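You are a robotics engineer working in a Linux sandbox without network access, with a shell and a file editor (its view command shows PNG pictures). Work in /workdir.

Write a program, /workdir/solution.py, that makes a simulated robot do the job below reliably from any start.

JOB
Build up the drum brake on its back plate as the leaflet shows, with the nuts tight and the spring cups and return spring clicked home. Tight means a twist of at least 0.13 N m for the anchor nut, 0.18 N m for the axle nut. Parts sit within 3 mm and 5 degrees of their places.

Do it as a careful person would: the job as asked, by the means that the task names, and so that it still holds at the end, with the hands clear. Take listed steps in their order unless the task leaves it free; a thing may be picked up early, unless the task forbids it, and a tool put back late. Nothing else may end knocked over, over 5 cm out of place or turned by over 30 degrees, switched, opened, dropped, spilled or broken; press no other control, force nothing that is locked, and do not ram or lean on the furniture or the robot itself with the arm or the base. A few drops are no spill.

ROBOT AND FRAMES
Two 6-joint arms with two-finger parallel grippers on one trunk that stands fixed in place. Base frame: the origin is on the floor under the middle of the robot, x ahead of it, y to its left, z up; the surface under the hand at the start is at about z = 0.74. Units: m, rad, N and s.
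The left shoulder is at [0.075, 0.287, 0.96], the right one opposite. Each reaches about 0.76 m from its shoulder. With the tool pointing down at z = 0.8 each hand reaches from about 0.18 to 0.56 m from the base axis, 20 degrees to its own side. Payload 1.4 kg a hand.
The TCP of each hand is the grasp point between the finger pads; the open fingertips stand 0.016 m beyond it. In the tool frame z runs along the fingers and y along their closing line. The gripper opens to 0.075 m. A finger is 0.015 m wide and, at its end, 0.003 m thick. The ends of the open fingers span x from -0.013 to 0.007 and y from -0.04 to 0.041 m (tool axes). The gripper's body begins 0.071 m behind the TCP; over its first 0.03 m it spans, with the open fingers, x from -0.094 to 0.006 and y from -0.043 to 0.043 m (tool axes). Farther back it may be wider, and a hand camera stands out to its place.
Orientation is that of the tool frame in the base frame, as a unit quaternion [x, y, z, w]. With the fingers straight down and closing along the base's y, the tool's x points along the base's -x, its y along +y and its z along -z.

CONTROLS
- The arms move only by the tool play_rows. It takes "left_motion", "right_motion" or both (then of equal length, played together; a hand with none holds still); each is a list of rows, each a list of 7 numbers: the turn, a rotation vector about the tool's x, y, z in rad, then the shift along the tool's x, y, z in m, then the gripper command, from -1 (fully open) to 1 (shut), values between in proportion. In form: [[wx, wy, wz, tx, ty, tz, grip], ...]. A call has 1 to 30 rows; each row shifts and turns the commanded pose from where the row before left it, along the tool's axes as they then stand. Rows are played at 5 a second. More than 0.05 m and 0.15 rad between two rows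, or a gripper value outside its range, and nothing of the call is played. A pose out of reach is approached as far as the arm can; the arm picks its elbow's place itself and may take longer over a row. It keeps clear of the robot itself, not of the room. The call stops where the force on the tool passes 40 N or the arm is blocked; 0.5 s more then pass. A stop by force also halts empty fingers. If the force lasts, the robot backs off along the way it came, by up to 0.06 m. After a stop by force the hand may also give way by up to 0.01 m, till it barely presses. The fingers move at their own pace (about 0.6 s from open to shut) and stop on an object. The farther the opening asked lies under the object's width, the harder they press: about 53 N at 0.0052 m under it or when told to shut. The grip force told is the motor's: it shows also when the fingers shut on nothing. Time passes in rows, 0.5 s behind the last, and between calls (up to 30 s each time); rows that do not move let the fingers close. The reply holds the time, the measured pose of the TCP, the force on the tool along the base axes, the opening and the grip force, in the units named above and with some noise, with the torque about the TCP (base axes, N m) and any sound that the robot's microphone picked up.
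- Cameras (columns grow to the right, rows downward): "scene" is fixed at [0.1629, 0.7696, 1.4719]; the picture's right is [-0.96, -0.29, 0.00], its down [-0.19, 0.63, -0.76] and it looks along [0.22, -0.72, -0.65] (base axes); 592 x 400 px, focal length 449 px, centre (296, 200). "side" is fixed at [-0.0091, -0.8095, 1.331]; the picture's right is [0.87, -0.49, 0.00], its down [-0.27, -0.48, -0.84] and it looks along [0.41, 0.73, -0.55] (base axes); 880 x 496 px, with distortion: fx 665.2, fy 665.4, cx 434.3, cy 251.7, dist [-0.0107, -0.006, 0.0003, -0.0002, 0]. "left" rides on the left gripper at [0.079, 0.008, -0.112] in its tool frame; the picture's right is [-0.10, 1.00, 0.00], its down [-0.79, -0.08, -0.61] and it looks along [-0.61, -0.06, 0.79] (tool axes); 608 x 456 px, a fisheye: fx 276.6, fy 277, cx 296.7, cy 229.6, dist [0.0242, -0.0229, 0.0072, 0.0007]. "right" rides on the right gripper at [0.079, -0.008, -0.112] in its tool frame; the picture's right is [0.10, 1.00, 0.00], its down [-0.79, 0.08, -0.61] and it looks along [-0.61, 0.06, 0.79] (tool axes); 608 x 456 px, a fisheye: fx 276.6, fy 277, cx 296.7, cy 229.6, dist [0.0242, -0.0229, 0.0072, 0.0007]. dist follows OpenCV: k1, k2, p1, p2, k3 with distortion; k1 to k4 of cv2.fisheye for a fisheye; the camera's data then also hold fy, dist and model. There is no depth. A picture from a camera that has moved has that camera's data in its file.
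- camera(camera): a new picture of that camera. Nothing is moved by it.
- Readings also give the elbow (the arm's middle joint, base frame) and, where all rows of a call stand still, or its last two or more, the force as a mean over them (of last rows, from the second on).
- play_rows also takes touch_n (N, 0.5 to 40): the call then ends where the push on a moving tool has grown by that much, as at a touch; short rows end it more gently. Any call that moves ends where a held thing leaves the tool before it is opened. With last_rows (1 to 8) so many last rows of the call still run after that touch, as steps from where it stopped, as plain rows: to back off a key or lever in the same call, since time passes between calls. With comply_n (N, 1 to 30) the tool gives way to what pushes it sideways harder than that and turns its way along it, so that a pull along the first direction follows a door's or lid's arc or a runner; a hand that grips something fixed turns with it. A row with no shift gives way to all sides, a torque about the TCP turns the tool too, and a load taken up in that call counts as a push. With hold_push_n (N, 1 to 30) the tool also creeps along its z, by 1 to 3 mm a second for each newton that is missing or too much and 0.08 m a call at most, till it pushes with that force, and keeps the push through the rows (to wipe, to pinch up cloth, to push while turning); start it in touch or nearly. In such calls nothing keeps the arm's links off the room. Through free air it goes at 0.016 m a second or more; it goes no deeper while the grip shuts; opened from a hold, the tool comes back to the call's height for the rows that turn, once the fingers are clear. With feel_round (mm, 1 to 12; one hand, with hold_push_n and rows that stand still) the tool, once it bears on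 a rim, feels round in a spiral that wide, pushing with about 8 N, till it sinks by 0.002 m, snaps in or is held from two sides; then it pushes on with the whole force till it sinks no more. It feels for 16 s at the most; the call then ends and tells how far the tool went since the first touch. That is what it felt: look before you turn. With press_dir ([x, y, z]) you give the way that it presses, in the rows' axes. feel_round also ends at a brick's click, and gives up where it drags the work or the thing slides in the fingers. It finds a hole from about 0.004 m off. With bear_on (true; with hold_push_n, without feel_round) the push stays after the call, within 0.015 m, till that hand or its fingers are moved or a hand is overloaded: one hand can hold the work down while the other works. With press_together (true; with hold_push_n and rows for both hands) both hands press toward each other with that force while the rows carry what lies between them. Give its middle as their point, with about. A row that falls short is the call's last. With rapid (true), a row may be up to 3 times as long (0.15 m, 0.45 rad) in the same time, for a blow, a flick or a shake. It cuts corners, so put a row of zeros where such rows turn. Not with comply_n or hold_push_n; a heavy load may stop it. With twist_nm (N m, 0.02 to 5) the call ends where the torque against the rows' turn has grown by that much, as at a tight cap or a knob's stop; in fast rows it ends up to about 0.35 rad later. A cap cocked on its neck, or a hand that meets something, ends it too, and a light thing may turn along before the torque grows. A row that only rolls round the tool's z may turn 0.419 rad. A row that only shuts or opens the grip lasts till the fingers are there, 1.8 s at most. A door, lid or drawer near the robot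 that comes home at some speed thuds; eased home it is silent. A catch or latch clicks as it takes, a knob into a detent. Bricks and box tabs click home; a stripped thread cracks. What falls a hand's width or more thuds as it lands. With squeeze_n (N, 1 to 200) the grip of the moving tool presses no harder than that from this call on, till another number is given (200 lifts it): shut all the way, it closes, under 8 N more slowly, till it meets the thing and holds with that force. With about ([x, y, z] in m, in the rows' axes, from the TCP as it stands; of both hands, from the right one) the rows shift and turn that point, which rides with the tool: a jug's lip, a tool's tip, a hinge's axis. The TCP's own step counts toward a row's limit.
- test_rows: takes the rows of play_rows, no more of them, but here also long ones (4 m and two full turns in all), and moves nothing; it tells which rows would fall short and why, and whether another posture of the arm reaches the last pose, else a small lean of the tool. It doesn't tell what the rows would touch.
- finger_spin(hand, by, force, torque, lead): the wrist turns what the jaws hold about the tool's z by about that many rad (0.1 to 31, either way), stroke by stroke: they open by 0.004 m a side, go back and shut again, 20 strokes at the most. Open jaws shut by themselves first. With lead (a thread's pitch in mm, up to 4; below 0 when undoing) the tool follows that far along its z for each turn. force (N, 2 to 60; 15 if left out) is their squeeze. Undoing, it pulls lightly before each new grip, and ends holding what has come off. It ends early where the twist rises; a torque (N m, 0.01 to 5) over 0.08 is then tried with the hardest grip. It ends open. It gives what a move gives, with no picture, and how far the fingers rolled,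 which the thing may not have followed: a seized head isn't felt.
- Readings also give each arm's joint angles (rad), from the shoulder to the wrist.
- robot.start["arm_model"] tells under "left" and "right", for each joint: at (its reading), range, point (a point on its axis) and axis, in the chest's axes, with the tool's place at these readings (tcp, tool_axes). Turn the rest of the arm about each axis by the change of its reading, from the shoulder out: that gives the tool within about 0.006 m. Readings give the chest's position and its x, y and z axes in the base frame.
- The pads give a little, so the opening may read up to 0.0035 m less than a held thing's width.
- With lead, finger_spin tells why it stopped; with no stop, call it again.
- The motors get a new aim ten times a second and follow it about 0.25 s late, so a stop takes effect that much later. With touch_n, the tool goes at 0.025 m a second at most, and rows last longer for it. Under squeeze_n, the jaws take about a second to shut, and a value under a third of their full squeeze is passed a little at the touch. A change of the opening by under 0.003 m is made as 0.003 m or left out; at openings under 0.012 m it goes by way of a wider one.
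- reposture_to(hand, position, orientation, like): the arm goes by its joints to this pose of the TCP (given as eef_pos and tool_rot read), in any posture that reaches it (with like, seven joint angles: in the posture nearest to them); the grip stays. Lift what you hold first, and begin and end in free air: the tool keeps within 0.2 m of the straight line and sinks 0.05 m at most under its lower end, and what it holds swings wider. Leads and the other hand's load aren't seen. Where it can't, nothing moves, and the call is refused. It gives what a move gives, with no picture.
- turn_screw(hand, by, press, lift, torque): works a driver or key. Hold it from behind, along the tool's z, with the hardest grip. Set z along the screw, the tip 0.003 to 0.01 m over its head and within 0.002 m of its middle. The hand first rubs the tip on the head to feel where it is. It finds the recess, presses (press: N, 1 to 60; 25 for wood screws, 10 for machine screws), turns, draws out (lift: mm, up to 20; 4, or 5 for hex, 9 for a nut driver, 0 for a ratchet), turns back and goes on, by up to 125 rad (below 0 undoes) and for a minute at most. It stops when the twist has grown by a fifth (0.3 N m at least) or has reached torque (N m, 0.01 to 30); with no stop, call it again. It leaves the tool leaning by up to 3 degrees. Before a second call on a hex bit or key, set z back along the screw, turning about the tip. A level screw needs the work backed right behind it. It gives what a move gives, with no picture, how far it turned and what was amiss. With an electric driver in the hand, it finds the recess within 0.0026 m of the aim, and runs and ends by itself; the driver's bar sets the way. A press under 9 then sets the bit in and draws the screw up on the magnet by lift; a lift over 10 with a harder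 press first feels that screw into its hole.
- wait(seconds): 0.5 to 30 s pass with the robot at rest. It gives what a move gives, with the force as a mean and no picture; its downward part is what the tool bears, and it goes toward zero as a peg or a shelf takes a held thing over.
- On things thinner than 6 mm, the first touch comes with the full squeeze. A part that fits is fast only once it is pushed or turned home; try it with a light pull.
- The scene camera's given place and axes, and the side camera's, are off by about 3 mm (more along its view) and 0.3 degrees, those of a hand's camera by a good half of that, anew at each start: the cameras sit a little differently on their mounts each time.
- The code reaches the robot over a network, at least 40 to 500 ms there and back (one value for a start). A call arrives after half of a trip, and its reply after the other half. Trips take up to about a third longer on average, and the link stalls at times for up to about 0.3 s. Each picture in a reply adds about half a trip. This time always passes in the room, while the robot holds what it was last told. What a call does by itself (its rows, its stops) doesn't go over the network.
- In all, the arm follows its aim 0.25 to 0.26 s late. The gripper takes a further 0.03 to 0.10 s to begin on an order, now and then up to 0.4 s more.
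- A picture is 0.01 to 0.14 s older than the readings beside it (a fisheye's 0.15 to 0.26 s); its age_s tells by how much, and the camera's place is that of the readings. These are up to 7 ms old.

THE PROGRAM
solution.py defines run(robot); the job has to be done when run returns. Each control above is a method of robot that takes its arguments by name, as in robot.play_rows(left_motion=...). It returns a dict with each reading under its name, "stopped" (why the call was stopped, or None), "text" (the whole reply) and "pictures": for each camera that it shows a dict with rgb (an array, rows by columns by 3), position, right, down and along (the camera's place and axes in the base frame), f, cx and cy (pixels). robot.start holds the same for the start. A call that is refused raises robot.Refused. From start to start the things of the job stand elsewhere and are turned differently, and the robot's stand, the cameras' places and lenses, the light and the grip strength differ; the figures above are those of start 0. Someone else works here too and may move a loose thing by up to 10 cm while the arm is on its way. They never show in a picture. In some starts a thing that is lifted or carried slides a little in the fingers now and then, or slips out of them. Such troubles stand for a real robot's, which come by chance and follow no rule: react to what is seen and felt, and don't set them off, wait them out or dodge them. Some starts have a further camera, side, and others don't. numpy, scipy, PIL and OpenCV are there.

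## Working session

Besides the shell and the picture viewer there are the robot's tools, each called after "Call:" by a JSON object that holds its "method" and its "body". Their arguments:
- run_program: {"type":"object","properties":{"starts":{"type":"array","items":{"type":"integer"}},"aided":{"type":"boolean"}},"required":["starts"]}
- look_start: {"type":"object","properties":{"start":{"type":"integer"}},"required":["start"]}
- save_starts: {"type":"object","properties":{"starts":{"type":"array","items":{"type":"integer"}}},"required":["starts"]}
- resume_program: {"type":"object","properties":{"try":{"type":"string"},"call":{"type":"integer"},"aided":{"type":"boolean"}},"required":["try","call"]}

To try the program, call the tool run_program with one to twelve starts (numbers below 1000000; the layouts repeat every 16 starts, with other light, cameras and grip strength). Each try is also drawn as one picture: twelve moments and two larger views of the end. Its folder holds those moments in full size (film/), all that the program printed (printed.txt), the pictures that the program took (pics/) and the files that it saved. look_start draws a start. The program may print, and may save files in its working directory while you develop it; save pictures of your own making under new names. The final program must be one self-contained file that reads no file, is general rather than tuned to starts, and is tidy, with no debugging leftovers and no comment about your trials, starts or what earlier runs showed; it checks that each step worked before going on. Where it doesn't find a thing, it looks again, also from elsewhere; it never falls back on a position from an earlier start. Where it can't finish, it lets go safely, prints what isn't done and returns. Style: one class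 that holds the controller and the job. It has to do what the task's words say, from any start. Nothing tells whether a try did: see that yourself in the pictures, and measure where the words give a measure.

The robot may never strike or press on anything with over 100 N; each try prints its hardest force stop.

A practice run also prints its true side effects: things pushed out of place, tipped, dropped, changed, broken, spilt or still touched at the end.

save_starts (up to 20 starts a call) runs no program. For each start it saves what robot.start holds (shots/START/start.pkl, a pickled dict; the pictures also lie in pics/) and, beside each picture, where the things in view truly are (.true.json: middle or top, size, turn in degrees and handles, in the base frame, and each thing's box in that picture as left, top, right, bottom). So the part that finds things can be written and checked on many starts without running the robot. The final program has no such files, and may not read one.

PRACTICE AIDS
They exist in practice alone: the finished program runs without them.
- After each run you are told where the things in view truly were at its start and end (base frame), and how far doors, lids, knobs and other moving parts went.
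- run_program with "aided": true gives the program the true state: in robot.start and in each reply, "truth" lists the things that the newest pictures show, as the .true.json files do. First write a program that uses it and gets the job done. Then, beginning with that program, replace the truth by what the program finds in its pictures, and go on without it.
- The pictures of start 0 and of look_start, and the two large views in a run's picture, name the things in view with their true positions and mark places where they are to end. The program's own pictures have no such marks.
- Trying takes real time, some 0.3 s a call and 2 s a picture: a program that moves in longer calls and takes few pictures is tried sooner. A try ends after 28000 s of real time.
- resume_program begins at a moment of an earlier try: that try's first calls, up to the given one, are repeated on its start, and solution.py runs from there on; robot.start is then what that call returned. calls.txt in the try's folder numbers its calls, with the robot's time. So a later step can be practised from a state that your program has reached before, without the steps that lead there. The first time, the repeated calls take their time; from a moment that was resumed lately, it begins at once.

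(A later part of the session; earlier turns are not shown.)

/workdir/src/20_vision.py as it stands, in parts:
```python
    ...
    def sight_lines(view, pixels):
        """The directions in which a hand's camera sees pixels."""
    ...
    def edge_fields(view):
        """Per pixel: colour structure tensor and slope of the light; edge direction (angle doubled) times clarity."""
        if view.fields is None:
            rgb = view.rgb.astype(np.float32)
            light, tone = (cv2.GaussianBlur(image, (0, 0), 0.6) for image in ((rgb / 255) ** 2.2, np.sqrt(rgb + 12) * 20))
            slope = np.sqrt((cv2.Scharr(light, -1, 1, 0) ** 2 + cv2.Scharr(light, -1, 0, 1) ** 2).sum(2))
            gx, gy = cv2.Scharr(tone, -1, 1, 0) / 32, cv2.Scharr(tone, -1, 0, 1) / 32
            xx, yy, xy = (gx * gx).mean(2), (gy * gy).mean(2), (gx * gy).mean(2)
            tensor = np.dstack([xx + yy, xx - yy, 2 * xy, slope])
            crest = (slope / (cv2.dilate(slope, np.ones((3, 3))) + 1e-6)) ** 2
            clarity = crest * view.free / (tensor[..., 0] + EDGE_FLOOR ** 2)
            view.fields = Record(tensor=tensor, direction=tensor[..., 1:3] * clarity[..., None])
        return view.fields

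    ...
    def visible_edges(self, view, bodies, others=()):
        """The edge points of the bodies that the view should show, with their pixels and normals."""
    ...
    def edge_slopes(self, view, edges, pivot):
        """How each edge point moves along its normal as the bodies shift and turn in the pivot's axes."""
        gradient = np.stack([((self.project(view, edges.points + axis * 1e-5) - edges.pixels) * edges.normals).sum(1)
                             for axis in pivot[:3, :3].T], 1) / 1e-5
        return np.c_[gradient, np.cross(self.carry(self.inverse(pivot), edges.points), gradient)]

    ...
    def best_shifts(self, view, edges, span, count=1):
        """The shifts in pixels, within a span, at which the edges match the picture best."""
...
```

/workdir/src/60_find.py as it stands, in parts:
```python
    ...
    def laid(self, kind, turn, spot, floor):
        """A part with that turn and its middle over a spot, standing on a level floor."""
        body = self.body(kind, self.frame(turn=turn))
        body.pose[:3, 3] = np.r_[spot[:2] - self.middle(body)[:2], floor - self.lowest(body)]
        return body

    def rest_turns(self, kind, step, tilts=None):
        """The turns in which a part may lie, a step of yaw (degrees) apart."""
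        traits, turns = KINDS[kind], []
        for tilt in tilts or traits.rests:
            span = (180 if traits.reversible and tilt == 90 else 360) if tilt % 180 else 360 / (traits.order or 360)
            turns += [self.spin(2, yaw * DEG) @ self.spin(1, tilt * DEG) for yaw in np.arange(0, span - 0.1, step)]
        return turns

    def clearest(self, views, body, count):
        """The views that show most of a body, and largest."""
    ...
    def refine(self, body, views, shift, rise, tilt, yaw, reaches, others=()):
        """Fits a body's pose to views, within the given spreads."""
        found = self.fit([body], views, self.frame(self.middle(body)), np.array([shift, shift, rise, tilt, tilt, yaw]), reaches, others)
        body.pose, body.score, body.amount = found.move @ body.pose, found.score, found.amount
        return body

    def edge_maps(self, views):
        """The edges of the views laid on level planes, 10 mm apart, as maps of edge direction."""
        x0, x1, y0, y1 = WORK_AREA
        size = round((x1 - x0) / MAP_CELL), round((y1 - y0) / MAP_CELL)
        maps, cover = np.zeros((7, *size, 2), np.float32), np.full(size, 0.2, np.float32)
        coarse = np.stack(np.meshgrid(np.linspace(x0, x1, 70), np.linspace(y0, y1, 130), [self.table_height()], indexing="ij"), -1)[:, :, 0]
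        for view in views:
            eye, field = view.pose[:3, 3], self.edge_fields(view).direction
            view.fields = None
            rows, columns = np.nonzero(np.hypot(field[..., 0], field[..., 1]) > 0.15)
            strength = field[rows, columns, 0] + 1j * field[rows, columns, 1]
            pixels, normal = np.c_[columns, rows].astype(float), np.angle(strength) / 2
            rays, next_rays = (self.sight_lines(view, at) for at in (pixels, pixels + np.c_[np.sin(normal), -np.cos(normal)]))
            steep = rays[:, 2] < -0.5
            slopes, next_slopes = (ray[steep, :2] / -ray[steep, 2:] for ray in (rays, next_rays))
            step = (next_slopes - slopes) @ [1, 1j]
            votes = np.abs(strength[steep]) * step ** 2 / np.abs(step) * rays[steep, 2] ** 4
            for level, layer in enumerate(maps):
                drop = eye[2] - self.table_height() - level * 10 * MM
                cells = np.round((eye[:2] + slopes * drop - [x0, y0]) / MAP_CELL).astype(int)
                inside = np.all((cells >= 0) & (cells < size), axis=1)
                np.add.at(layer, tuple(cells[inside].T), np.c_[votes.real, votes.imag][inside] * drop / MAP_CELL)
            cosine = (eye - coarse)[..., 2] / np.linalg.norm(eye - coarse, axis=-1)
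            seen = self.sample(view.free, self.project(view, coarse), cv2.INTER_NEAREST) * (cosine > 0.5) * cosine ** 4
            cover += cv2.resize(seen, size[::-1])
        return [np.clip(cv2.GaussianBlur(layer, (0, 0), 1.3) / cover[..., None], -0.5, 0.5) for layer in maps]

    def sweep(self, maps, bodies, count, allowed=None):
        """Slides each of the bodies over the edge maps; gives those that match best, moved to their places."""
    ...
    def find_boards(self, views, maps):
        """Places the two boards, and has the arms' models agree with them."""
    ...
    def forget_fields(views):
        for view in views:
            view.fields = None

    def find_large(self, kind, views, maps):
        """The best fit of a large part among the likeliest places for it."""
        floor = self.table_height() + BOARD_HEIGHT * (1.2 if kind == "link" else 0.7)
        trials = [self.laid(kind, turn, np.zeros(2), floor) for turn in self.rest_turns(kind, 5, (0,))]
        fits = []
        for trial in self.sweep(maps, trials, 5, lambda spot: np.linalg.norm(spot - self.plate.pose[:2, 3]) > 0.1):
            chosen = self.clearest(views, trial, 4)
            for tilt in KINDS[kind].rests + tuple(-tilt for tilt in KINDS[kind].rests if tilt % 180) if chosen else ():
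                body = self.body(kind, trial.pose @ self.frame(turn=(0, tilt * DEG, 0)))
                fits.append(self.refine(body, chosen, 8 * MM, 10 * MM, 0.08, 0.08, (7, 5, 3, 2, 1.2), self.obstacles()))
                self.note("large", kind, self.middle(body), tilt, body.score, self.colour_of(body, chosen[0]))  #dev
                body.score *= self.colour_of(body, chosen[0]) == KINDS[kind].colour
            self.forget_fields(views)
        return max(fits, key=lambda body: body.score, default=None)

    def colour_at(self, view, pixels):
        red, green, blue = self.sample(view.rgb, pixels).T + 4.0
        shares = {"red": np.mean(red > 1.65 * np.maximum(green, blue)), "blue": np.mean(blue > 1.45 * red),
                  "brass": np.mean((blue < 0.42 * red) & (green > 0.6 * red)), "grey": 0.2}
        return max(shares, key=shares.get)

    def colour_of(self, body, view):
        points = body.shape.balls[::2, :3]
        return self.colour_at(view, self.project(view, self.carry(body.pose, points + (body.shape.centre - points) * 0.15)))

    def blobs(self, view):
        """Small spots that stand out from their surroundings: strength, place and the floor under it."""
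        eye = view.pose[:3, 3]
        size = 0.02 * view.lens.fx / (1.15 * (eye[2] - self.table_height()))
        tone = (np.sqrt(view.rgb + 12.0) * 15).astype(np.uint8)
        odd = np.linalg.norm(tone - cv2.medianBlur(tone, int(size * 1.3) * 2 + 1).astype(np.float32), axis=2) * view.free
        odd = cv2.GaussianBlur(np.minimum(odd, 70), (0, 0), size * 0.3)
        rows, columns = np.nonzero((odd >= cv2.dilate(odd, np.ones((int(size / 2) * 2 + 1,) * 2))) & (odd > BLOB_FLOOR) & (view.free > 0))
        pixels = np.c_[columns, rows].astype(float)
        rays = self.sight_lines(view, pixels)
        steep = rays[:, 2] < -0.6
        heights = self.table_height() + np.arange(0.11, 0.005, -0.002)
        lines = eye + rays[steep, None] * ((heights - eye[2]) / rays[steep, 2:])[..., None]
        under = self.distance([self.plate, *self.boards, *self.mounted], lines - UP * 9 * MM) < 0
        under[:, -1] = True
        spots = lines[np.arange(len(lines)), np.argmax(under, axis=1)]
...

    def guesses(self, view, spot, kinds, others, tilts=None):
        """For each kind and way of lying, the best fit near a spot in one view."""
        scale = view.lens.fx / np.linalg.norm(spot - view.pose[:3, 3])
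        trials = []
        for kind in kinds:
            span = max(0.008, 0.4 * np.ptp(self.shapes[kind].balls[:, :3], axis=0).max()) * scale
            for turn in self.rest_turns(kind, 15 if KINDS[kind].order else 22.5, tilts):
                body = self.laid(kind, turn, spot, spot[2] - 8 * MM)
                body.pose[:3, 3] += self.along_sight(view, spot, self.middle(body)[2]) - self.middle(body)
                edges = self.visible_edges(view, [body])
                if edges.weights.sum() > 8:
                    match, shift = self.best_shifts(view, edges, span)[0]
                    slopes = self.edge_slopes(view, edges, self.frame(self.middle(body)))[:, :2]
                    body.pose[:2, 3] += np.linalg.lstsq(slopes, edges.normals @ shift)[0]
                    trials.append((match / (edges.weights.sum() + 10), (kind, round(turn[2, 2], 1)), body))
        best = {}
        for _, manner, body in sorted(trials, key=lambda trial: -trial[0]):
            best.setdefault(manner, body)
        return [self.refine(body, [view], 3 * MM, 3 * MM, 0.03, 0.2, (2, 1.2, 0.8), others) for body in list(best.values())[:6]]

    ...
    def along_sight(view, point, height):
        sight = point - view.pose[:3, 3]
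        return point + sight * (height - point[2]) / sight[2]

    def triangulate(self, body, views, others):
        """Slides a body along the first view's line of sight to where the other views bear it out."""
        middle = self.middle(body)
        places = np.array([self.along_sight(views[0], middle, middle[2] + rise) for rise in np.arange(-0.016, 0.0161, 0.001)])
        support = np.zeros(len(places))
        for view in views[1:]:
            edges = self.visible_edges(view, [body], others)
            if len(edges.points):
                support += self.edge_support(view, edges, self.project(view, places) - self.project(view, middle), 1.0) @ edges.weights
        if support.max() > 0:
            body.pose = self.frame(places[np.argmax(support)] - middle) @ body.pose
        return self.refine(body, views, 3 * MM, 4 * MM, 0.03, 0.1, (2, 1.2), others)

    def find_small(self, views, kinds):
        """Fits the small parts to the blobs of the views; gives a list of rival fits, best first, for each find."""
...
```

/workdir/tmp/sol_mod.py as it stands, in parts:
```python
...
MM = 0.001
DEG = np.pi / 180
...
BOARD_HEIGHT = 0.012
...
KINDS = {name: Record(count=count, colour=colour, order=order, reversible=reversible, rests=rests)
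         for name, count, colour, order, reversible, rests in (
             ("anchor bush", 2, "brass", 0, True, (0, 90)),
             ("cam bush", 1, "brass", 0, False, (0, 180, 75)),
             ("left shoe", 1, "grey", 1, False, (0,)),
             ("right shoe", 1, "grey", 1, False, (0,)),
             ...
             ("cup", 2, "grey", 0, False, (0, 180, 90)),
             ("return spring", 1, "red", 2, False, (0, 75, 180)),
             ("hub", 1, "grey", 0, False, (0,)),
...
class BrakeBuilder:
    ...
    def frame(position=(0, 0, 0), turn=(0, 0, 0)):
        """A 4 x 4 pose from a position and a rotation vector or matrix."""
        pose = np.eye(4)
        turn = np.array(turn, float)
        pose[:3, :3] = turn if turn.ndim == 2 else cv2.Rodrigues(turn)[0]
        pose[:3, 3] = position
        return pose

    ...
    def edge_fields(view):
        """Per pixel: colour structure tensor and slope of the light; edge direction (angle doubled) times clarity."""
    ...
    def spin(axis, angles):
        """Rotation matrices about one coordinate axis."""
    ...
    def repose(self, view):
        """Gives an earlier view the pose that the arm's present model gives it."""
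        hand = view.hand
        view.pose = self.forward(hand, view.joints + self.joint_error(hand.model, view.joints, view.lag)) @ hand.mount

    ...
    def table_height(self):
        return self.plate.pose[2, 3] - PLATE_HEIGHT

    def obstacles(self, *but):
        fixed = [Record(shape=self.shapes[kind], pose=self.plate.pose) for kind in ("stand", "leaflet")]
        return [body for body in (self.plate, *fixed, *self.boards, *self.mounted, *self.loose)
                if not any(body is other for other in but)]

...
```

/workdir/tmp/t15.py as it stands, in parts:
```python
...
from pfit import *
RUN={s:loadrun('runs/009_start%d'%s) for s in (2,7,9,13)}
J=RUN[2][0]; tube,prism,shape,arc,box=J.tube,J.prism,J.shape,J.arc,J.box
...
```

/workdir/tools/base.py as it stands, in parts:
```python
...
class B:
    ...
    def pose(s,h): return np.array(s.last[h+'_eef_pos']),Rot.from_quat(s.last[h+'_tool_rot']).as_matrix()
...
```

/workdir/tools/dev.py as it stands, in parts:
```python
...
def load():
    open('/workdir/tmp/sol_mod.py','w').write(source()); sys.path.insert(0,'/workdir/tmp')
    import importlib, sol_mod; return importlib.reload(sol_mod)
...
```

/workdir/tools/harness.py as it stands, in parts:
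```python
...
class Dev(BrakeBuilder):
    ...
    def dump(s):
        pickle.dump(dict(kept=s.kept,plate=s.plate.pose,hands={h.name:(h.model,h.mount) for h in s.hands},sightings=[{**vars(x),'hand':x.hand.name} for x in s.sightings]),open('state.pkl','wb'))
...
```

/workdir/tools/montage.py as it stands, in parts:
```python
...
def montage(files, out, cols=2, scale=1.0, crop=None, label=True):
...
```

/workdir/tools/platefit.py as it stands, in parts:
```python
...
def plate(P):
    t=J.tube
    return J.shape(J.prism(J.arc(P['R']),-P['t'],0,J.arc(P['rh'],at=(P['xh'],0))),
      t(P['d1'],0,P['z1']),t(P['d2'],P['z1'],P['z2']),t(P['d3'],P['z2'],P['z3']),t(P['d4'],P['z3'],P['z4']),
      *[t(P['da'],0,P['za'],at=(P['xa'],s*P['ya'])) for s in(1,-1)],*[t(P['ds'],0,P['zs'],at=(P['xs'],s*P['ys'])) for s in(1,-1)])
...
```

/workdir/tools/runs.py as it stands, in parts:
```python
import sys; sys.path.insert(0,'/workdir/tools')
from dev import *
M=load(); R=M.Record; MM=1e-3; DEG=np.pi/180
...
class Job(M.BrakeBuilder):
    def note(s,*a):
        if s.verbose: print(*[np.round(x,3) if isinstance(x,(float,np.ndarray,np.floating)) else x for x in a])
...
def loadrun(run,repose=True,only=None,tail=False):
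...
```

View /workdir/tmp/m.png

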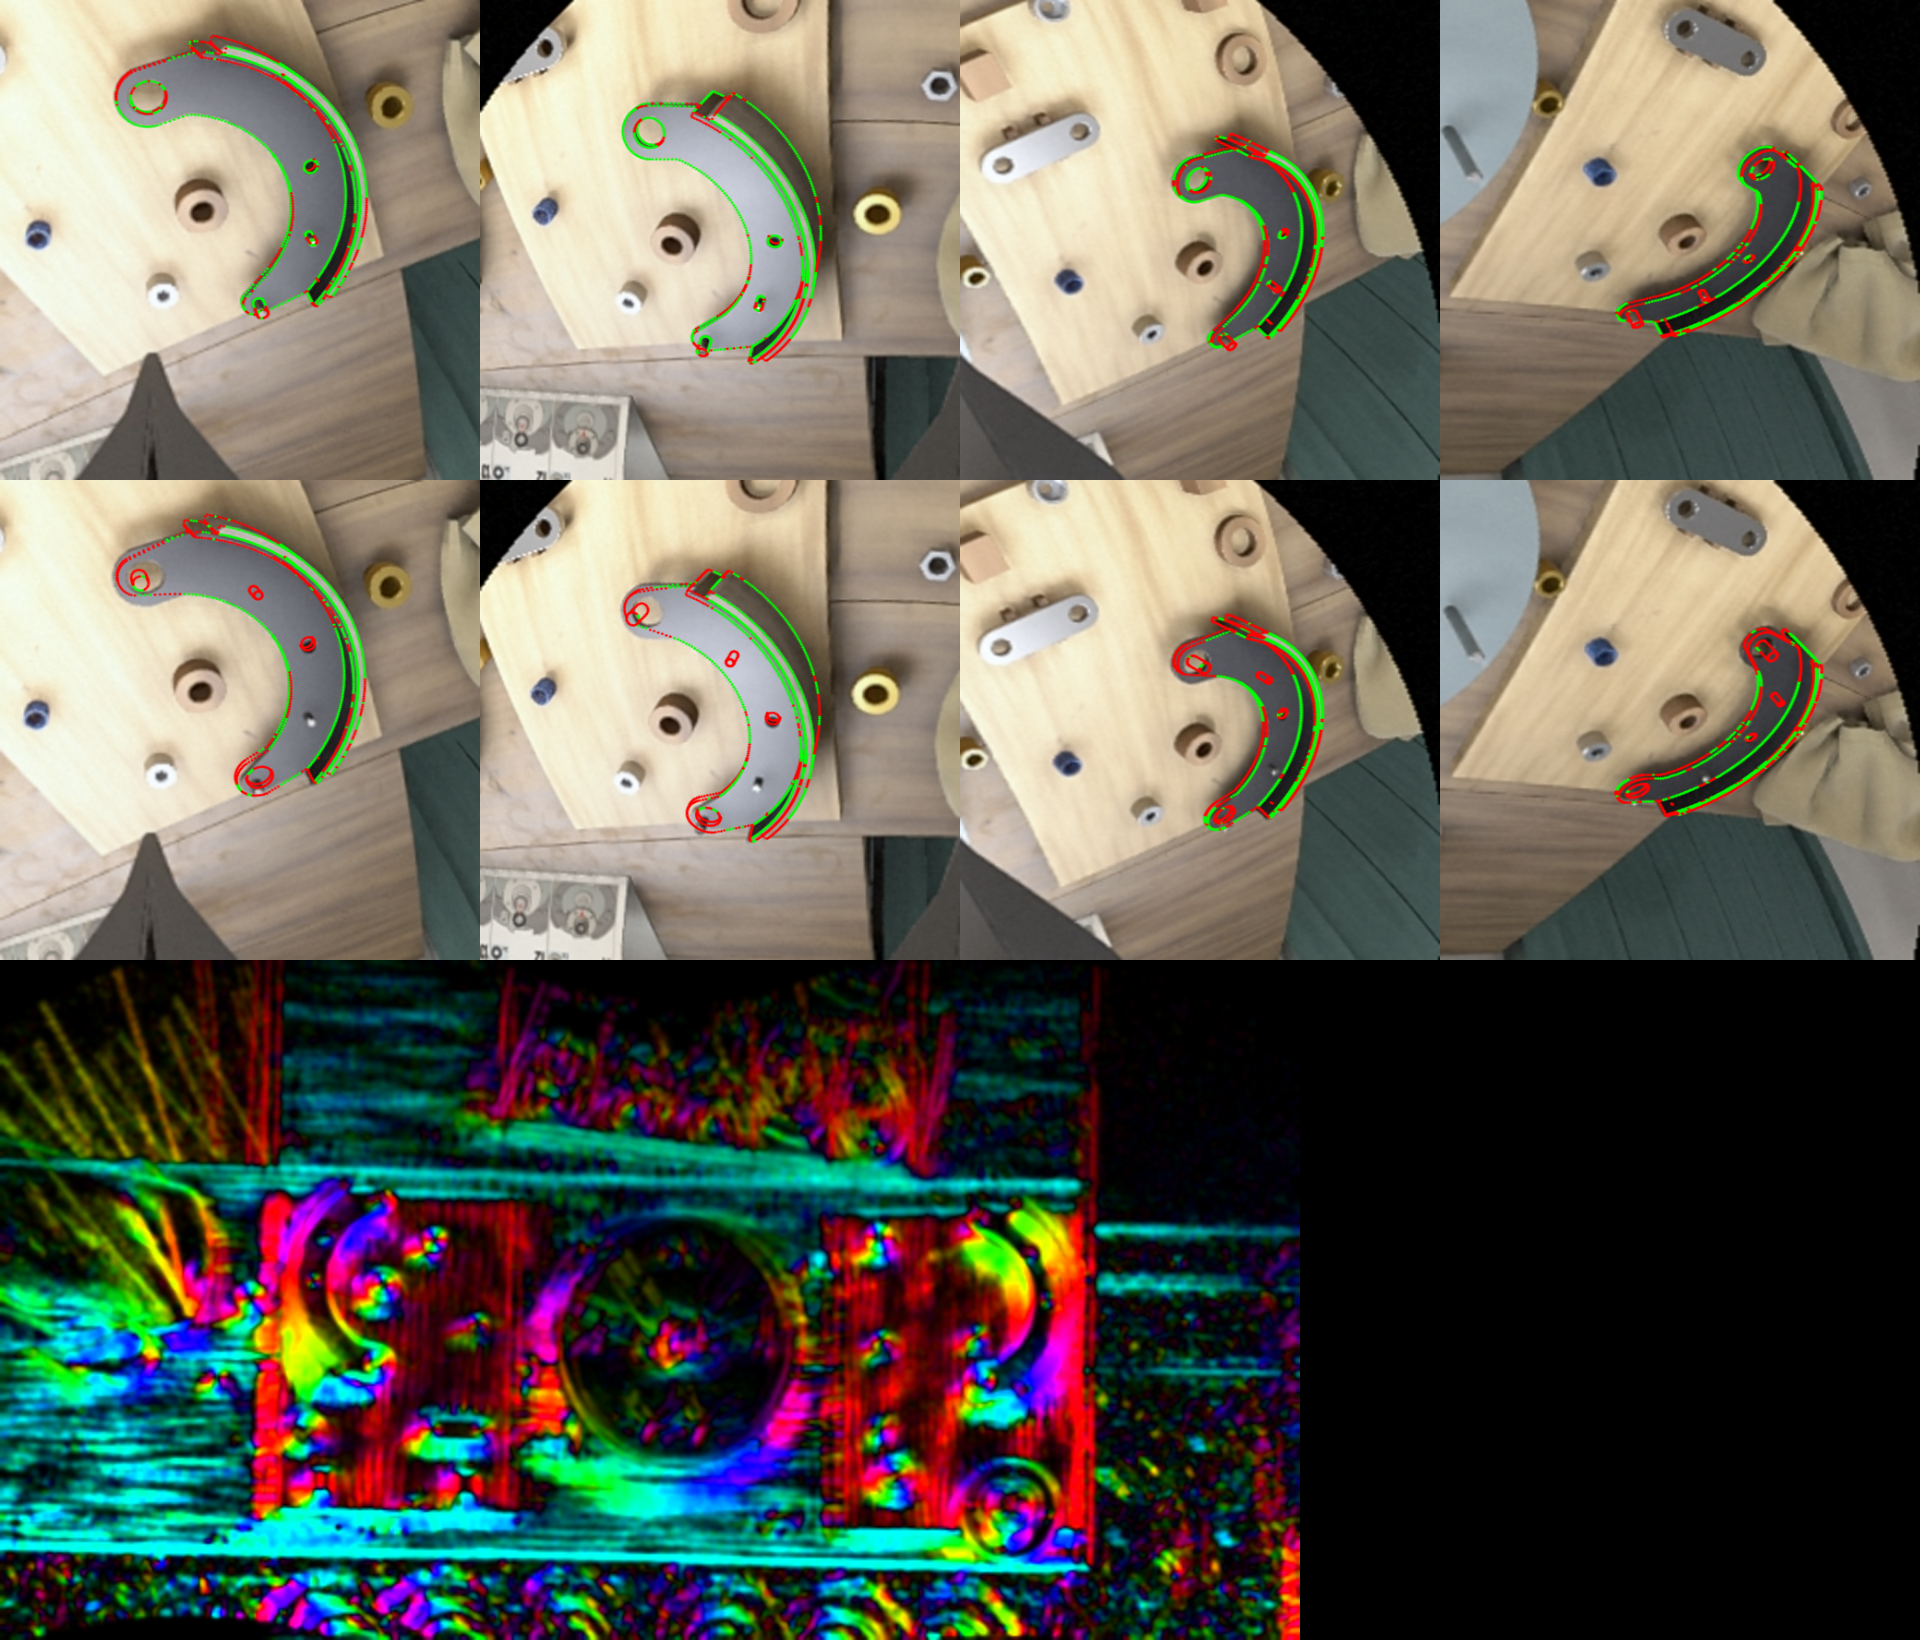

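```bash
cd /workdir; export OMP_NUM_THREADS=1 OPENBLAS_NUM_THREADS=1
cat > tools/ed.py <<'E'
def sub(f,a,b):
    f='/workdir/'+f; s=open(f).read(); assert s.count(a)>=1,(f,a); open(f,'w').write(s.replace(a,b))
def method(f,name,text):
    # replace a whole method (with decorator) by text
    import re
    f='/workdir/'+f; s=open(f).read(); m=re.search(r'(    @staticmethod\n)?    def %s\(.*?\n(?=\n    (?:def |@|# ---)|\n*\Z)'%name,s,re.S); assert m,name
    t=text.strip('\n'); open(f,'w').write(s[:m.start()]+t+'\n'+s[m.end():] if t else s[:m.start()]+s[m.end()+1:])
E
python - <<'E'
import sys; sys.path.insert(0,'tools')
from ed import *
sub('src/20_vision.py',"            clarity = crest *","            crest *= np.clip(5 * (1 - cv2.GaussianBlur(slope, (0, 0), 2.5) / (slope + 1e-6)), 0, 1)\n            clarity = crest *")
f='src/60_find.py'
sub(f,"np.hypot(field[..., 0], field[..., 1]) > 0.15","np.hypot(field[..., 0], field[..., 1]) > 0.3")
method(f,'find_large','''
    def find_large(self, kind, views, maps):
        """Fits of a large part at the likeliest places for it, best first."""
        floor = self.table_height() + BOARD_HEIGHT * (1.2 if kind == "link" else 0.7)
        trials = [self.laid(kind, turn, np.zeros(2), floor) for turn in self.rest_turns(kind, 5)]
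        fits = []
        for body in self.sweep(maps, trials, 5, lambda spot: np.linalg.norm(spot - self.plate.pose[:2, 3]) > 0.1):
            chosen = self.clearest(views, body, 4)
            if chosen:
                for reaches in ((7, 5, 3), (3, 2, 1.2, 0.8)):
                    self.refine(body, chosen, 8 * MM, 10 * MM, 0.08, 0.08, reaches, self.obstacles())
                fits.append(body)
                self.note("large", kind, self.middle(body), body.score)  #dev
            self.forget_fields(views)
        return sorted(fits, key=lambda body: -body.score)

    def find_return_spring(self, views):
        """Fits of the return spring, in each way that it may lie, to the red streaks in the views; best first."""
        streaks, fits = [], []
        for view in views:
            red, green, blue = np.moveaxis(cv2.GaussianBlur(view.rgb, (0, 0), 0.8) + 4.0, -1, 0)
            mask = ((red > 1.6 * np.maximum(green, blue)) & (red > 50) & (view.free > 0)).astype(np.uint8)
            count, labels, stats, _ = cv2.connectedComponentsWithStats(cv2.morphologyEx(mask, cv2.MORPH_OPEN, np.ones((4, 4))))
            for label in 1 + np.flatnonzero(stats[1:, cv2.CC_STAT_AREA] > 150):
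                rays, eye = self.sight_lines(view, np.argwhere(labels == label)[:, ::-1]), view.pose[:3, 3]
                points = eye + rays * (self.table_height() + 0.015 - eye[2]) / np.minimum(rays[:, 2:], -0.1)
                axes = np.linalg.eigh(np.cov(points[:, :2].T))[1].T[::-1]
                low, high = np.percentile(points[:, :2] @ axes.T, (1, 99), axis=0)
                if 0.05 < (high - low)[0] < 0.17 and (high - low)[1] < 0.03 and rays[:, 2].mean() < -0.6:
                    spot = np.r_[(low + high) / 2 @ axes, points[0, 2]]
                    whole = np.exp(-((high - low)[0] / 0.015 - 5.6) ** 2) + 0.3
                    streaks.append((-rays[:, 2].mean() * whole / np.linalg.norm(spot - eye), view, spot, np.arctan2(*axes[0, ::-1])))
        for _, view, spot, bearing in sorted(streaks, key=lambda streak: -streak[0])[:2]:
            for roll in np.arange(0, 360, 45) * DEG:
                body = self.body("return spring", self.frame(spot, self.spin(2, bearing + np.pi / 2) @ self.spin(1, roll)))
                self.snap(body, view, 0.012)
                self.refine(body, [view], 4 * MM, 8 * MM, 0.1, 0.1, (3, 2, 1.2), self.obstacles())
                chosen = [view] + self.clearest([other for other in views if other is not view], body, 3)
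                fits.append(self.triangulate(body, chosen, self.obstacles(), 0.15))
                self.note("large", "spring", self.middle(body), roll / DEG, np.arccos(body.pose[2, 2]) / DEG, body.score)  #dev
            self.forget_fields(views)
        return sorted(fits, key=lambda body: -body.score)

    def snap(self, body, view, span):
        """Shifts a body on its level, within a span, to where it matches a view best; gives how well."""
        edges, middle = self.visible_edges(view, [body]), self.middle(body)
        if edges.weights.sum() < 8:
            return 0.0
        match, shift = self.best_shifts(view, edges, span * view.lens.fx / np.linalg.norm(middle - view.pose[:3, 3]))[0]
        body.pose[:2, 3] += np.linalg.lstsq(self.edge_slopes(view, edges, self.frame(middle))[:, :2], edges.normals @ shift)[0]
        return match / (edges.weights.sum() + 10)
''')
method(f,'guesses','''
    def guesses(self, view, spot, kinds, others, tilts=None):
        """For the likeliest kinds and ways of lying, the best fit near a spot in one view."""
        trials, best = [], {}
        for kind in kinds:
            span = max(0.008, 0.4 * (self.shapes[kind].high - self.shapes[kind].low).max())
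            for turn in self.rest_turns(kind, 15 if KINDS[kind].order else 22.5, tilts):
                body = self.laid(kind, turn, spot, spot[2] - 8 * MM)
                body.pose[:3, 3] += self.along_sight(view, spot, self.middle(body)[2]) - self.middle(body)
                trials.append((self.snap(body, view, span), (kind, round(turn[2, 2], 1)), body))
        for _, manner, body in sorted(trials, key=lambda trial: -trial[0]):
            best.setdefault(manner, body)
        return [self.refine(body, [view], 3 * MM, 3 * MM, 0.03, 0.2, (2, 1.2, 0.8), others) for body in list(best.values())[:6]]
''')
sub(f,"def triangulate(self, body, views, others):","def triangulate(self, body, views, others, tilt=0.03):")
sub(f,"4 * MM, 0.03, 0.1, (2, 1.2), others)","4 * MM, tilt, 0.1, (2, 1.2, 0.8), others)")
method(f,'colour_of','')
E
cat > tmp/t16.py <<'E'
import sys,time; sys.path.insert(0,'/workdir/tools')
from runs import *
for s in map(int,sys.argv[2:]):
    J,V,T=loadrun('runs/009_start%d'%s,only=lambda k:k['tag']=='survey'); t=time.time(); print('=====',s)
    maps=J.edge_maps(V[:18]); J.note=lambda *a: print(*[np.round(x,3) if not isinstance(x,str) else x for x in a]) if a[0] in sys.argv[1].split(',') else 0
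    J.find_boards(V,maps); t1=time.time()-t; maps=J.edge_maps(V[:18])
    for k in M.LARGE:
        b=J.find_large(k,V,maps) if k!='return spring' else J.find_return_spring(V); J.loose.append(b[0]); print(k,np.round([x.score for x in b[:3]],2),end='; ')
    t2=time.time()-t
    F=J.find_small(V,[k for k in M.KINDS if k not in M.LARGE]); print('\ntimes',t1,t2,time.time()-t)
    B=J.loose+[f[0] for f in F]; used=[]
    for t in T:
        b=min(B,key=lambda b:np.linalg.norm(J.middle(b)-t['centre'])); used.append(b); ok=b.kind.split()[-1][-4:] in t['name'] and b.kind.split()[0] in t['name']
        print('%s%s %d|%s %.0f %.2f'%('' if ok else '***',t['name'][-9:],t['tilt'],'' if ok else b.kind,np.arccos(b.pose[2,2])/DEG,b.score),'z%.1f'%((J.middle(b)-t['centre'])[2]/MM+740-J.table_height()/MM),end='; ')
    print('\nOTHER',[(b.kind,round(np.arccos(b.pose[2,2])/DEG),round(float(b.score),2),(J.middle(b)/MM).round().tolist()) for b in B if not any(b is u for u in used)])
    pickle.dump(dict(B=[(b.kind,b.pose,b.score) for b in B],boards=[(b.kind,b.pose) for b in J.boards],poses=[v.pose for v in V],models=[h.model for h in J.hands]),open('tmp/found%d.pkl'%s,'wb'))
E
python tmp/t16.py blob 2
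```

```text
===== 2
left shoe [0.45 0.33 0.17]; right shoe [0.4  0.16 0.1 ]; hub [0.51 0.09 0.08]; return spring [0.41 0.33 0.33]; link [0.54 0.29 0.17]; blob [ 0.437 -0.037  0.801] 257.43 grey anchor nut/90/0.32/47
blob [ 0.452 -0.01   0.801] 253.883 grey anchor nut/90/0.30/79
blob [ 0.435 -0.029  0.801] 248.929 grey anchor nut/90/0.30/72 roller/88/0.13/258
blob [ 0.445 -0.012  0.801] 241.025 grey anchor nut/90/0.36/79 cup/90/0.12/239 camshaft/1/0.06/333
blob [0.362 0.076 0.743] 219.452 grey anchor nut/89/0.23/138 roller/90/0.19/155 camshaft/89/0.16/367
blob [0.399 0.082 0.743] 202.076 grey camshaft/0/0.34/80
blob [ 0.449 -0.051  0.801] 197.487 grey washer/1/0.41/136 anchor nut/90/0.30/41 roller/90/0.15/174
blob [ 0.451 -0.052  0.801] 196.559 grey anchor nut/89/0.32/61 roller/90/0.15/163
blob [ 0.573 -0.228  0.757] 193.491 brass axle nut/1/0.49/291 anchor bush/0/0.35/182 anchor bush/90/0.27/200
blob [0.565 0.221 0.757] 189.578 grey roller/0/0.55/213 cup/179/0.38/228 anchor nut/91/0.19/151
blob [ 0.295 -0.128  0.743] 184.158 grey roller/1/0.57/203 cup/179/0.39/219 cup/1/0.29/300
blob [0.447 0.123 0.743] 181.513 brass anchor bush/1/0.54/221 axle nut/1/0.23/289
blob [0.437 0.434 0.743] 175.643 grey anchor nut/0/0.55/118 cup/180/0.35/151 cup/0/0.28/204
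blob [ 0.252 -0.434  0.743] 175.363 grey anchor nut/87/0.56/69 roller/86/0.56/83 cup/95/0.49/101
blob [0.379 0.075 0.743] 170.79 grey roller/92/0.32/183 camshaft/85/0.26/327 anchor nut/92/0.24/157
blob [ 0.343 -0.248  0.757] 170.575 grey washer/2/0.57/265 cup/179/0.31/200 roller/90/0.16/172
blob [ 0.468 -0.232  0.757] 167.179 blue steady spring/0/0.44/198 steady spring/90/0.38/166
blob [ 0.383 -0.229  0.757] 166.9 grey cup/180/0.30/203 cup/0/0.29/294
blob [0.486 0.172 0.757] 165.854 blue steady spring/1/0.44/200 steady spring/90/0.34/174
blob [0.522 0.4   0.743] 165.849 brass cam bush/1/0.51/259 anchor bush/1/0.32/174 axle nut/1/0.31/235
blob [ 0.434 -0.023  0.801] 163.82 grey roller/92/0.17/211 anchor nut/91/0.12/150 cup/92/0.12/348
blob [0.452 0.09  0.743] 160.333 grey cup/90/0.07/95 camshaft/180/0.06/143
blob [ 0.277 -0.26   0.743] 155.578 grey anchor nut/89/0.42/106 cup/89/0.33/199
blob [0.267 0.332 0.743] 151.839 grey anchor nut/86/0.45/125 roller/86/0.38/153 cup/91/0.31/170
blob [ 0.334 -0.246  0.757] 151.031 grey washer/2/0.54/255
blob [ 0.558 -0.166  0.743] 147.354 brass anchor bush/93/0.29/187
blob [ 0.427 -0.337  0.757] 145.419 grey washer/1/0.48/149 cup/180/0.32/134 anchor nut/90/0.21/69
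blob [0.543 0.365 0.757] 144.941 grey roller/91/0.40/57
blob [0.381 0.215 0.757] 143.74 grey anchor nut/89/0.25/153 roller/89/0.21/175 cup/90/0.08/23
blob [ 0.477 -0.328  0.757] 140.861 grey anchor nut/0/0.33/166 cup/180/0.17/206
blob [0.366 0.118 0.743] 135.861 grey roller/91/0.32/168 anchor nut/91/0.31/152
blob [ 0.473 -0.188  0.743] 134.394 grey camshaft/1/0.23/238
blob [ 0.277 -0.295  0.743] 132.913 grey anchor nut/90/0.40/106 cup/89/0.27/175 roller/91/0.25/139
blob [0.432 0.558 0.743] 132.613 grey roller/90/0.24/83 anchor nut/90/0.23/69
blob [ 0.328 -0.039  0.743] 131.216 grey anchor nut/93/0.31/138 roller/92/0.21/182 camshaft/87/0.20/205
blob [ 0.48  -0.149  0.797] 130.601 grey cup/90/0.10/233 anchor nut/90/0.07/171
blob [ 0.277 -0.259  0.743] 125.739 grey anchor nut/89/0.40/63 cup/91/0.36/200
blob [ 0.174 -0.22   0.743] 120.722 grey cup/90/0.12/178 camshaft/2/0.10/187
blob [0.582 0.491 0.743] 120.512 grey roller/90/0.17/152 anchor nut/89/0.15/120
blob [0.673 0.392 0.743] 119.403 grey roller/90/0.25/143 cup/90/0.19/175 anchor nut/90/0.12/88
blob [ 0.254 -0.246  0.743] 114.595 grey roller/85/0.43/157 anchor nut/86/0.42/130 cup/95/0.38/184
blob [0.328 0.32  0.773] 108.946 grey anchor nut/88/0.32/92 roller/88/0.31/113 cup/92/0.31/115
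blob [0.456 0.099 0.743] 107.976 grey roller/89/0.21/148 cup/92/0.17/206 anchor nut/90/0.16/123
blob [0.451 0.574 0.743] 106.131 grey anchor nut/90/0.38/77 roller/90/0.26/74
blob [ 0.249 -0.197  0.743] 105.612 grey anchor nut/85/0.45/140 roller/85/0.42/158 cup/96/0.38/202
blob [ 0.254 -0.212  0.743] 102.892 grey anchor nut/85/0.47/137 roller/85/0.42/144 cup/96/0.40/197
blob [ 0.531 -0.036  0.797] 100.358 grey roller/2/0.45/156 cup/177/0.39/219
blob [0.321 0.016 0.743] 97.453 grey camshaft/86/0.15/290
blob [0.204 0.087 0.743] 97.26 grey anchor nut/91/0.13/132 cup/88/0.13/202 roller/90/0.09/148
blob [ 0.192 -0.091  0.743] 94.129 grey cup/94/0.17/197 anchor nut/88/0.15/131 roller/87/0.14/162
blob [0.386 0.337 0.757] 92.959 grey washer/1/0.40/218 roller/1/0.33/131
blob [ 0.247 -0.03   0.743] 91.17 grey anchor nut/87/0.29/158 cup/95/0.25/224
blob [0.3   0.163 0.757] 91.09 grey camshaft/0/0.18/193 camshaft/86/0.14/287
blob [0.25  0.087 0.743] 88.965 grey anchor nut/87/0.31/148 cup/94/0.28/209
blob [ 0.438 -0.43   0.757] 87.788 grey cup/90/0.29/178 anchor nut/93/0.26/124
blob [ 0.568 -0.425  0.757] 84.67 grey cup/92/0.21/169
blob [0.675 0.393 0.743] 83.826 grey roller/90/0.25/140 anchor nut/90/0.23/99 cup/90/0.22/152
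blob [0.301 0.15  0.757] 81.556 grey anchor nut/92/0.27/138 roller/92/0.21/155
blob [ 0.592 -0.423  0.757] 80.519 grey cup/92/0.19/197 camshaft/85/0.09/348
blob [0.328 0.008 0.743] 79.634 grey cup/91/0.14/233
blob [0.232 0.096 0.743] 76.704 grey anchor nut/90/0.17/139
blob [ 0.464 -0.151  0.797] 74.786 grey cup/90/0.13/283
blob [ 0.708 -0.27   0.743] 73.81 grey anchor nut/90/0.27/125
blob [ 0.246 -0.039  0.743] 73.722 grey anchor nut/91/0.15/147 roller/91/0.15/186
blob [0.434 0.563 0.743] 72.463 grey roller/89/0.25/80
blob [0.252 0.015 0.743] 70.849 grey anchor nut/90/0.16/147 roller/90/0.14/187 cup/90/0.06/201
blob [ 0.225 -0.083  0.743] 70.591 grey anchor nut/90/0.18/124 roller/89/0.16/161 cup/91/0.13/216
blob [0.59  0.498 0.743] 70.114 grey anchor nut/89/0.13/113
blob [0.268 0.27  0.743] 67.6 grey anchor nut/86/0.43/121 roller/85/0.41/146 cup/95/0.40/167
blob [ 0.425 -0.428  0.757] 64.611 grey anchor nut/90/0.19/146 roller/90/0.17/181
blob [0.611 0.131 0.757] 62.087 grey anchor nut/89/0.48/98 roller/89/0.41/105 cup/92/0.32/183
blob [0.464 0.64  0.743] 60.98 grey anchor nut/89/0.26/86
blob [0.268 0.446 0.743] 60.704 grey anchor nut/87/0.50/70 roller/85/0.48/86 cup/95/0.46/104
blob [0.301 0.215 0.757] 59.794 grey anchor nut/90/0.33/136 cup/91/0.28/182 roller/90/0.26/172
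blob [0.256 0.169 0.743] 59.573 grey roller/90/0.13/121
blob [ 0.593 -0.423  0.757] 58.875 grey roller/90/0.04/136
blob [ 0.256 -0.121  0.743] 56.795 grey anchor nut/87/0.44/132 roller/85/0.38/164 cup/86/0.35/194
blob [ 0.534 -0.041  0.797] 56.124 grey cup/178/0.35/176 cup/2/0.32/197 cup/90/0.20/259
blob [0.59  0.439 0.743] 52.365 grey anchor nut/88/0.23/120 roller/91/0.19/131 cup/91/0.15/185
blob [ 0.252 -0.191  0.743] 51.207 grey anchor nut/86/0.57/136 cup/95/0.51/182 roller/86/0.41/106
blob [ 0.429 -0.187  0.743] 49.14 grey camshaft/86/0.19/213
blob [ 0.656 -0.151  0.743] 48.705 grey camshaft/86/0.29/139
blob [0.598 0.356 0.757] 48.121 grey roller/91/0.41/86 camshaft/86/0.21/152
blob [ 0.249 -0.024  0.743] 42.934 grey anchor nut/87/0.39/147 roller/86/0.39/162 cup/94/0.38/189
blob [0.251 0.088 0.743] 42.458 grey anchor nut/88/0.38/94 cup/94/0.37/133
blob [0.249 0.138 0.743] 40.748 grey camshaft/84/0.24/291
blob [0.252 0.149 0.743] 36.674 grey anchor nut/86/0.44/138 cup/95/0.38/198
blob [ 0.191 -0.004  0.743] 35.084 grey anchor nut/90/0.08/138 cup/90/0.06/196 roller/90/0.06/163
blob [0.631 0.471 0.743] 34.187 grey roller/90/0.17/157 anchor nut/90/0.11/115 cup/90/0.07/162
blob [ 0.589 -0.014  0.743] 19.04 grey camshaft/0/0.45/13 anchor nut/90/0.35/30

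times 10.672488689422607 28.04423213005066 135.86268281936646
chor bush 0| 1 0.54 z0.7; brakeshoe 0| 1 0.45 z0.5; am roller 0| 0 0.55 z1.2; dy spring 0| 1 0.44 z1.3; ***chor bush 90|axle nut 1 0.49 z11.9; brakeshoe 0| 1 0.40 z1.5; am roller 0| 1 0.57 z1.6; dy spring 0| 0 0.44 z2.6;  cam bush 0| 1 0.51 z1.7; *** camshaft 86|roller 91 0.32 z-1.4; chor link 0| 2 0.54 z1.5; alloy hub 0| 0 0.51 z1.1; le washer 0| 2 0.54 z1.1; ***pring cup 0|anchor nut 90 0.33 z-5.5; nchor nut 0| 0 0.55 z0.2; ***pring cup 0|washer 2 0.57 z7.0; 
OTHER [('return spring', 77, 0.41, [295.0, 353.0, 749.0]), ('anchor nut', 90, 0.32, [447.0, -49.0, 787.0]), ('anchor nut', 90, 0.3, [442.0, -45.0, 788.0]), ('anchor nut', 90, 0.36, [451.0, -8.0, 789.0]), ('camshaft', 0, 0.34, [395.0, 64.0, 763.0]), ('washer', 1, 0.41, [459.0, -28.0, 793.0]), ('anchor nut', 89, 0.32, [467.0, -51.0, 788.0]), ('anchor nut', 87, 0.56, [251.0, -433.0, 735.0]), ('roller', 92, 0.32, [380.0, 76.0, 753.0]), ('anchor nut', 89, 0.42, [280.0, -257.0, 728.0]), ('anchor nut', 86, 0.45, [265.0, 324.0, 754.0]), ('washer', 1, 0.48, [425.0, -334.0, 764.0]), ('roller', 91, 0.4, [548.0, 364.0, 741.0]), ('anchor nut', 0, 0.33, [479.0, -328.0, 754.0]), ('anchor nut', 90, 0.4, [279.0, -281.0, 731.0]), ('anchor nut', 93, 0.31, [331.0, -50.0, 753.0]), ('anchor nut', 89, 0.4, [279.0, -275.0, 732.0]), ('roller', 85, 0.43, [257.0, -247.0, 731.0]), ('anchor nut', 88, 0.32, [334.0, 321.0, 758.0]), ('anchor nut', 90, 0.38, [440.0, 577.0, 755.0]), ('anchor nut', 85, 0.45, [253.0, -197.0, 759.0]), ('anchor nut', 85, 0.47, [253.0, -221.0, 758.0]), ('roller', 2, 0.45, [541.0, -31.0, 781.0]), ('washer', 1, 0.4, [385.0, 342.0, 754.0]), ('anchor nut', 87, 0.31, [260.0, 98.0, 760.0]), ('anchor nut', 86, 0.43, [266.0, 258.0, 734.0]), ('anchor nut', 89, 0.48,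 [622.0, 133.0, 742.0]), ('anchor nut', 87, 0.5, [270.0, 452.0, 735.0]), ('anchor nut', 87, 0.44, [258.0, -117.0, 732.0]), ('cup', 178, 0.35, [540.0, -31.0, 785.0]), ('anchor nut', 86, 0.57, [254.0, -168.0, 760.0]), ('roller', 91, 0.41, [626.0, 360.0, 741.0]), ('anchor nut', 87, 0.39, [257.0, -9.0, 758.0]), ('anchor nut', 88, 0.38, [262.0, 83.0, 732.0]), ('anchor nut', 86, 0.44, [261.0, 156.0, 754.0]), ('camshaft', 0, 0.45, [567.0, 1.0, 761.0])]
```

```bash
cd /workdir; export OMP_NUM_THREADS=1 OPENBLAS_NUM_THREADS=1
cat >> tools/runs.py <<'E'
def withfound(s,only=lambda k:k['tag']=='survey'):
    J,V,T=loadrun('runs/009_start%d'%s,only=only); f=pickle.load(open('tmp/found%d.pkl'%s,'rb'))
    J.boards=[J.body(*b) for b in f['boards']]; J.loose=[J.body(*b[:2]) for b in f['B'][:5]]
    for h,m in zip(J.hands,f['models']): h.model=m
    for v in V: J.repose(v)
    for v,p in zip([v for v in V if v.tag=='survey'],f['poses']): v.pose=p
    return J,V,T
E
cat > tmp/t18.py <<'E'
import sys,time; sys.path.insert(0,'/workdir/tools')
from runs import *
for s in (4,7,9,12,13):
    J,V,T=loadrun('runs/009_start%d'%s,only=lambda k:k['tag']=='survey')
    maps=J.edge_maps(V[:18]); J.find_boards(V,maps); maps=J.edge_maps(V[:18]); print(s,[round(b.score,2) for b in J.boards],end=' ')
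    for k in M.LARGE:
        b=J.find_large(k,V,maps) if k!='return spring' else J.find_return_spring(V); J.loose.append(b[0]); print(k,np.round([x.score for x in b[:3]],2),(J.middle(b[0])/MM).round(),round(np.arccos(b[0].pose[2,2])/DEG),end='; ')
    print(); pickle.dump(dict(B=[(b.kind,b.pose,b.score) for b in J.loose],boards=[(b.kind,b.pose) for b in J.boards],poses=[v.pose for v in V],models=[h.model for h in J.hands]),open('tmp/found%d.pkl'%s,'wb'))
E
python tmp/t18.py
cat > tmp/t19.py <<'E'
import sys,time; sys.path.insert(0,'/workdir/tools')
from runs import *
J,V,T=withfound(2); ims=[]
for view in (V[2],V[4],V[13]):
    eye=view.pose[:3,3]; size = 0.02 * view.lens.fx / (1.15 * (eye[2] - J.table_height()))
    tone = (np.sqrt(view.rgb + 12.0) * 15).astype(np.uint8)
    odd = np.linalg.norm(tone - cv2.medianBlur(tone, int(size * 1.3) * 2 + 1).astype(np.float32), axis=2) * view.free
    d=J.edge_fields(view).direction
    ims+=[view.rgb[:,:,::-1].copy(),np.dstack([np.clip(odd*4,0,255)]*3).astype(np.uint8),np.dstack([np.hypot(d[...,0],d[...,1])*255]*3).astype(np.uint8)]
montage(ims,'tmp/m.png',3)
E
python tmp/t19.py
```

```text
4 [np.float64(0.3), np.float64(0.29)] left shoe [0.49 0.34 0.3 ] [655. 266. 770.] 1; right shoe [0.46 0.32 0.11] [ 659. -412.  771.] 1; hub [0.49 0.13 0.08] [ 456. -430.  782.] 0; return spring [0.64 0.39 0.38] [466. 206. 754.] 180; link [0.64 0.29 0.28] [514. 145. 764.] 1; 
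7 [np.float64(0.25), np.float64(0.17)] left shoe [0.35 0.33 0.12] [594. 217. 768.] 2; right shoe [0.37 0.27 0.11] [ 555. -425.  771.] 2; hub [0.54 0.06 0.03] [ 386. -427.  779.] 1; return spring [0.46 0.45 0.39] [369. 199. 767.] 136; link [0.6  0.27 0.15] [424. 135. 763.] 2; 
9 [np.float64(0.2), np.float64(0.32)] left shoe [0.47 0.34 0.11] [552. 374. 773.] 0; right shoe [0.53 0.11 0.1 ] [ 562. -307.  772.] 1; hub [0.56 0.17 0.17] [ 394. -311.  782.] 1; return spring [0.33 0.33 0.32] [391. 479. 762.] 180; link [0.61 0.26 0.24] [413. 252. 764.] 1; 
12 [np.float64(0.23), np.float64(0.17)] left shoe [0.48 0.38 0.1 ] [509. 276. 770.] 1; right shoe [0.42 0.1  0.1 ] [ 515. -408.  770.] 1; hub [0.42 0.07 0.07] [ 346. -433.  779.] 1; return spring [0.24 0.24 0.23] [333. 397. 749.] 94; link [0.48 0.19 0.16] [370. 153. 763.] 1; 
13 [np.float64(0.22), np.float64(0.19)] left shoe [0.5  0.36 0.11] [630. 301. 770.] 1; right shoe [0.36 0.11 0.1 ] [ 615. -380.  767.] 3; hub [0.43 0.08 0.07] [ 410. -399.  777.] 1; return spring [0.34 0.33 0.31] [433. 246. 765.] 9; link [0.62 0.19 0.19] [487. 182. 762.] 1; 
```

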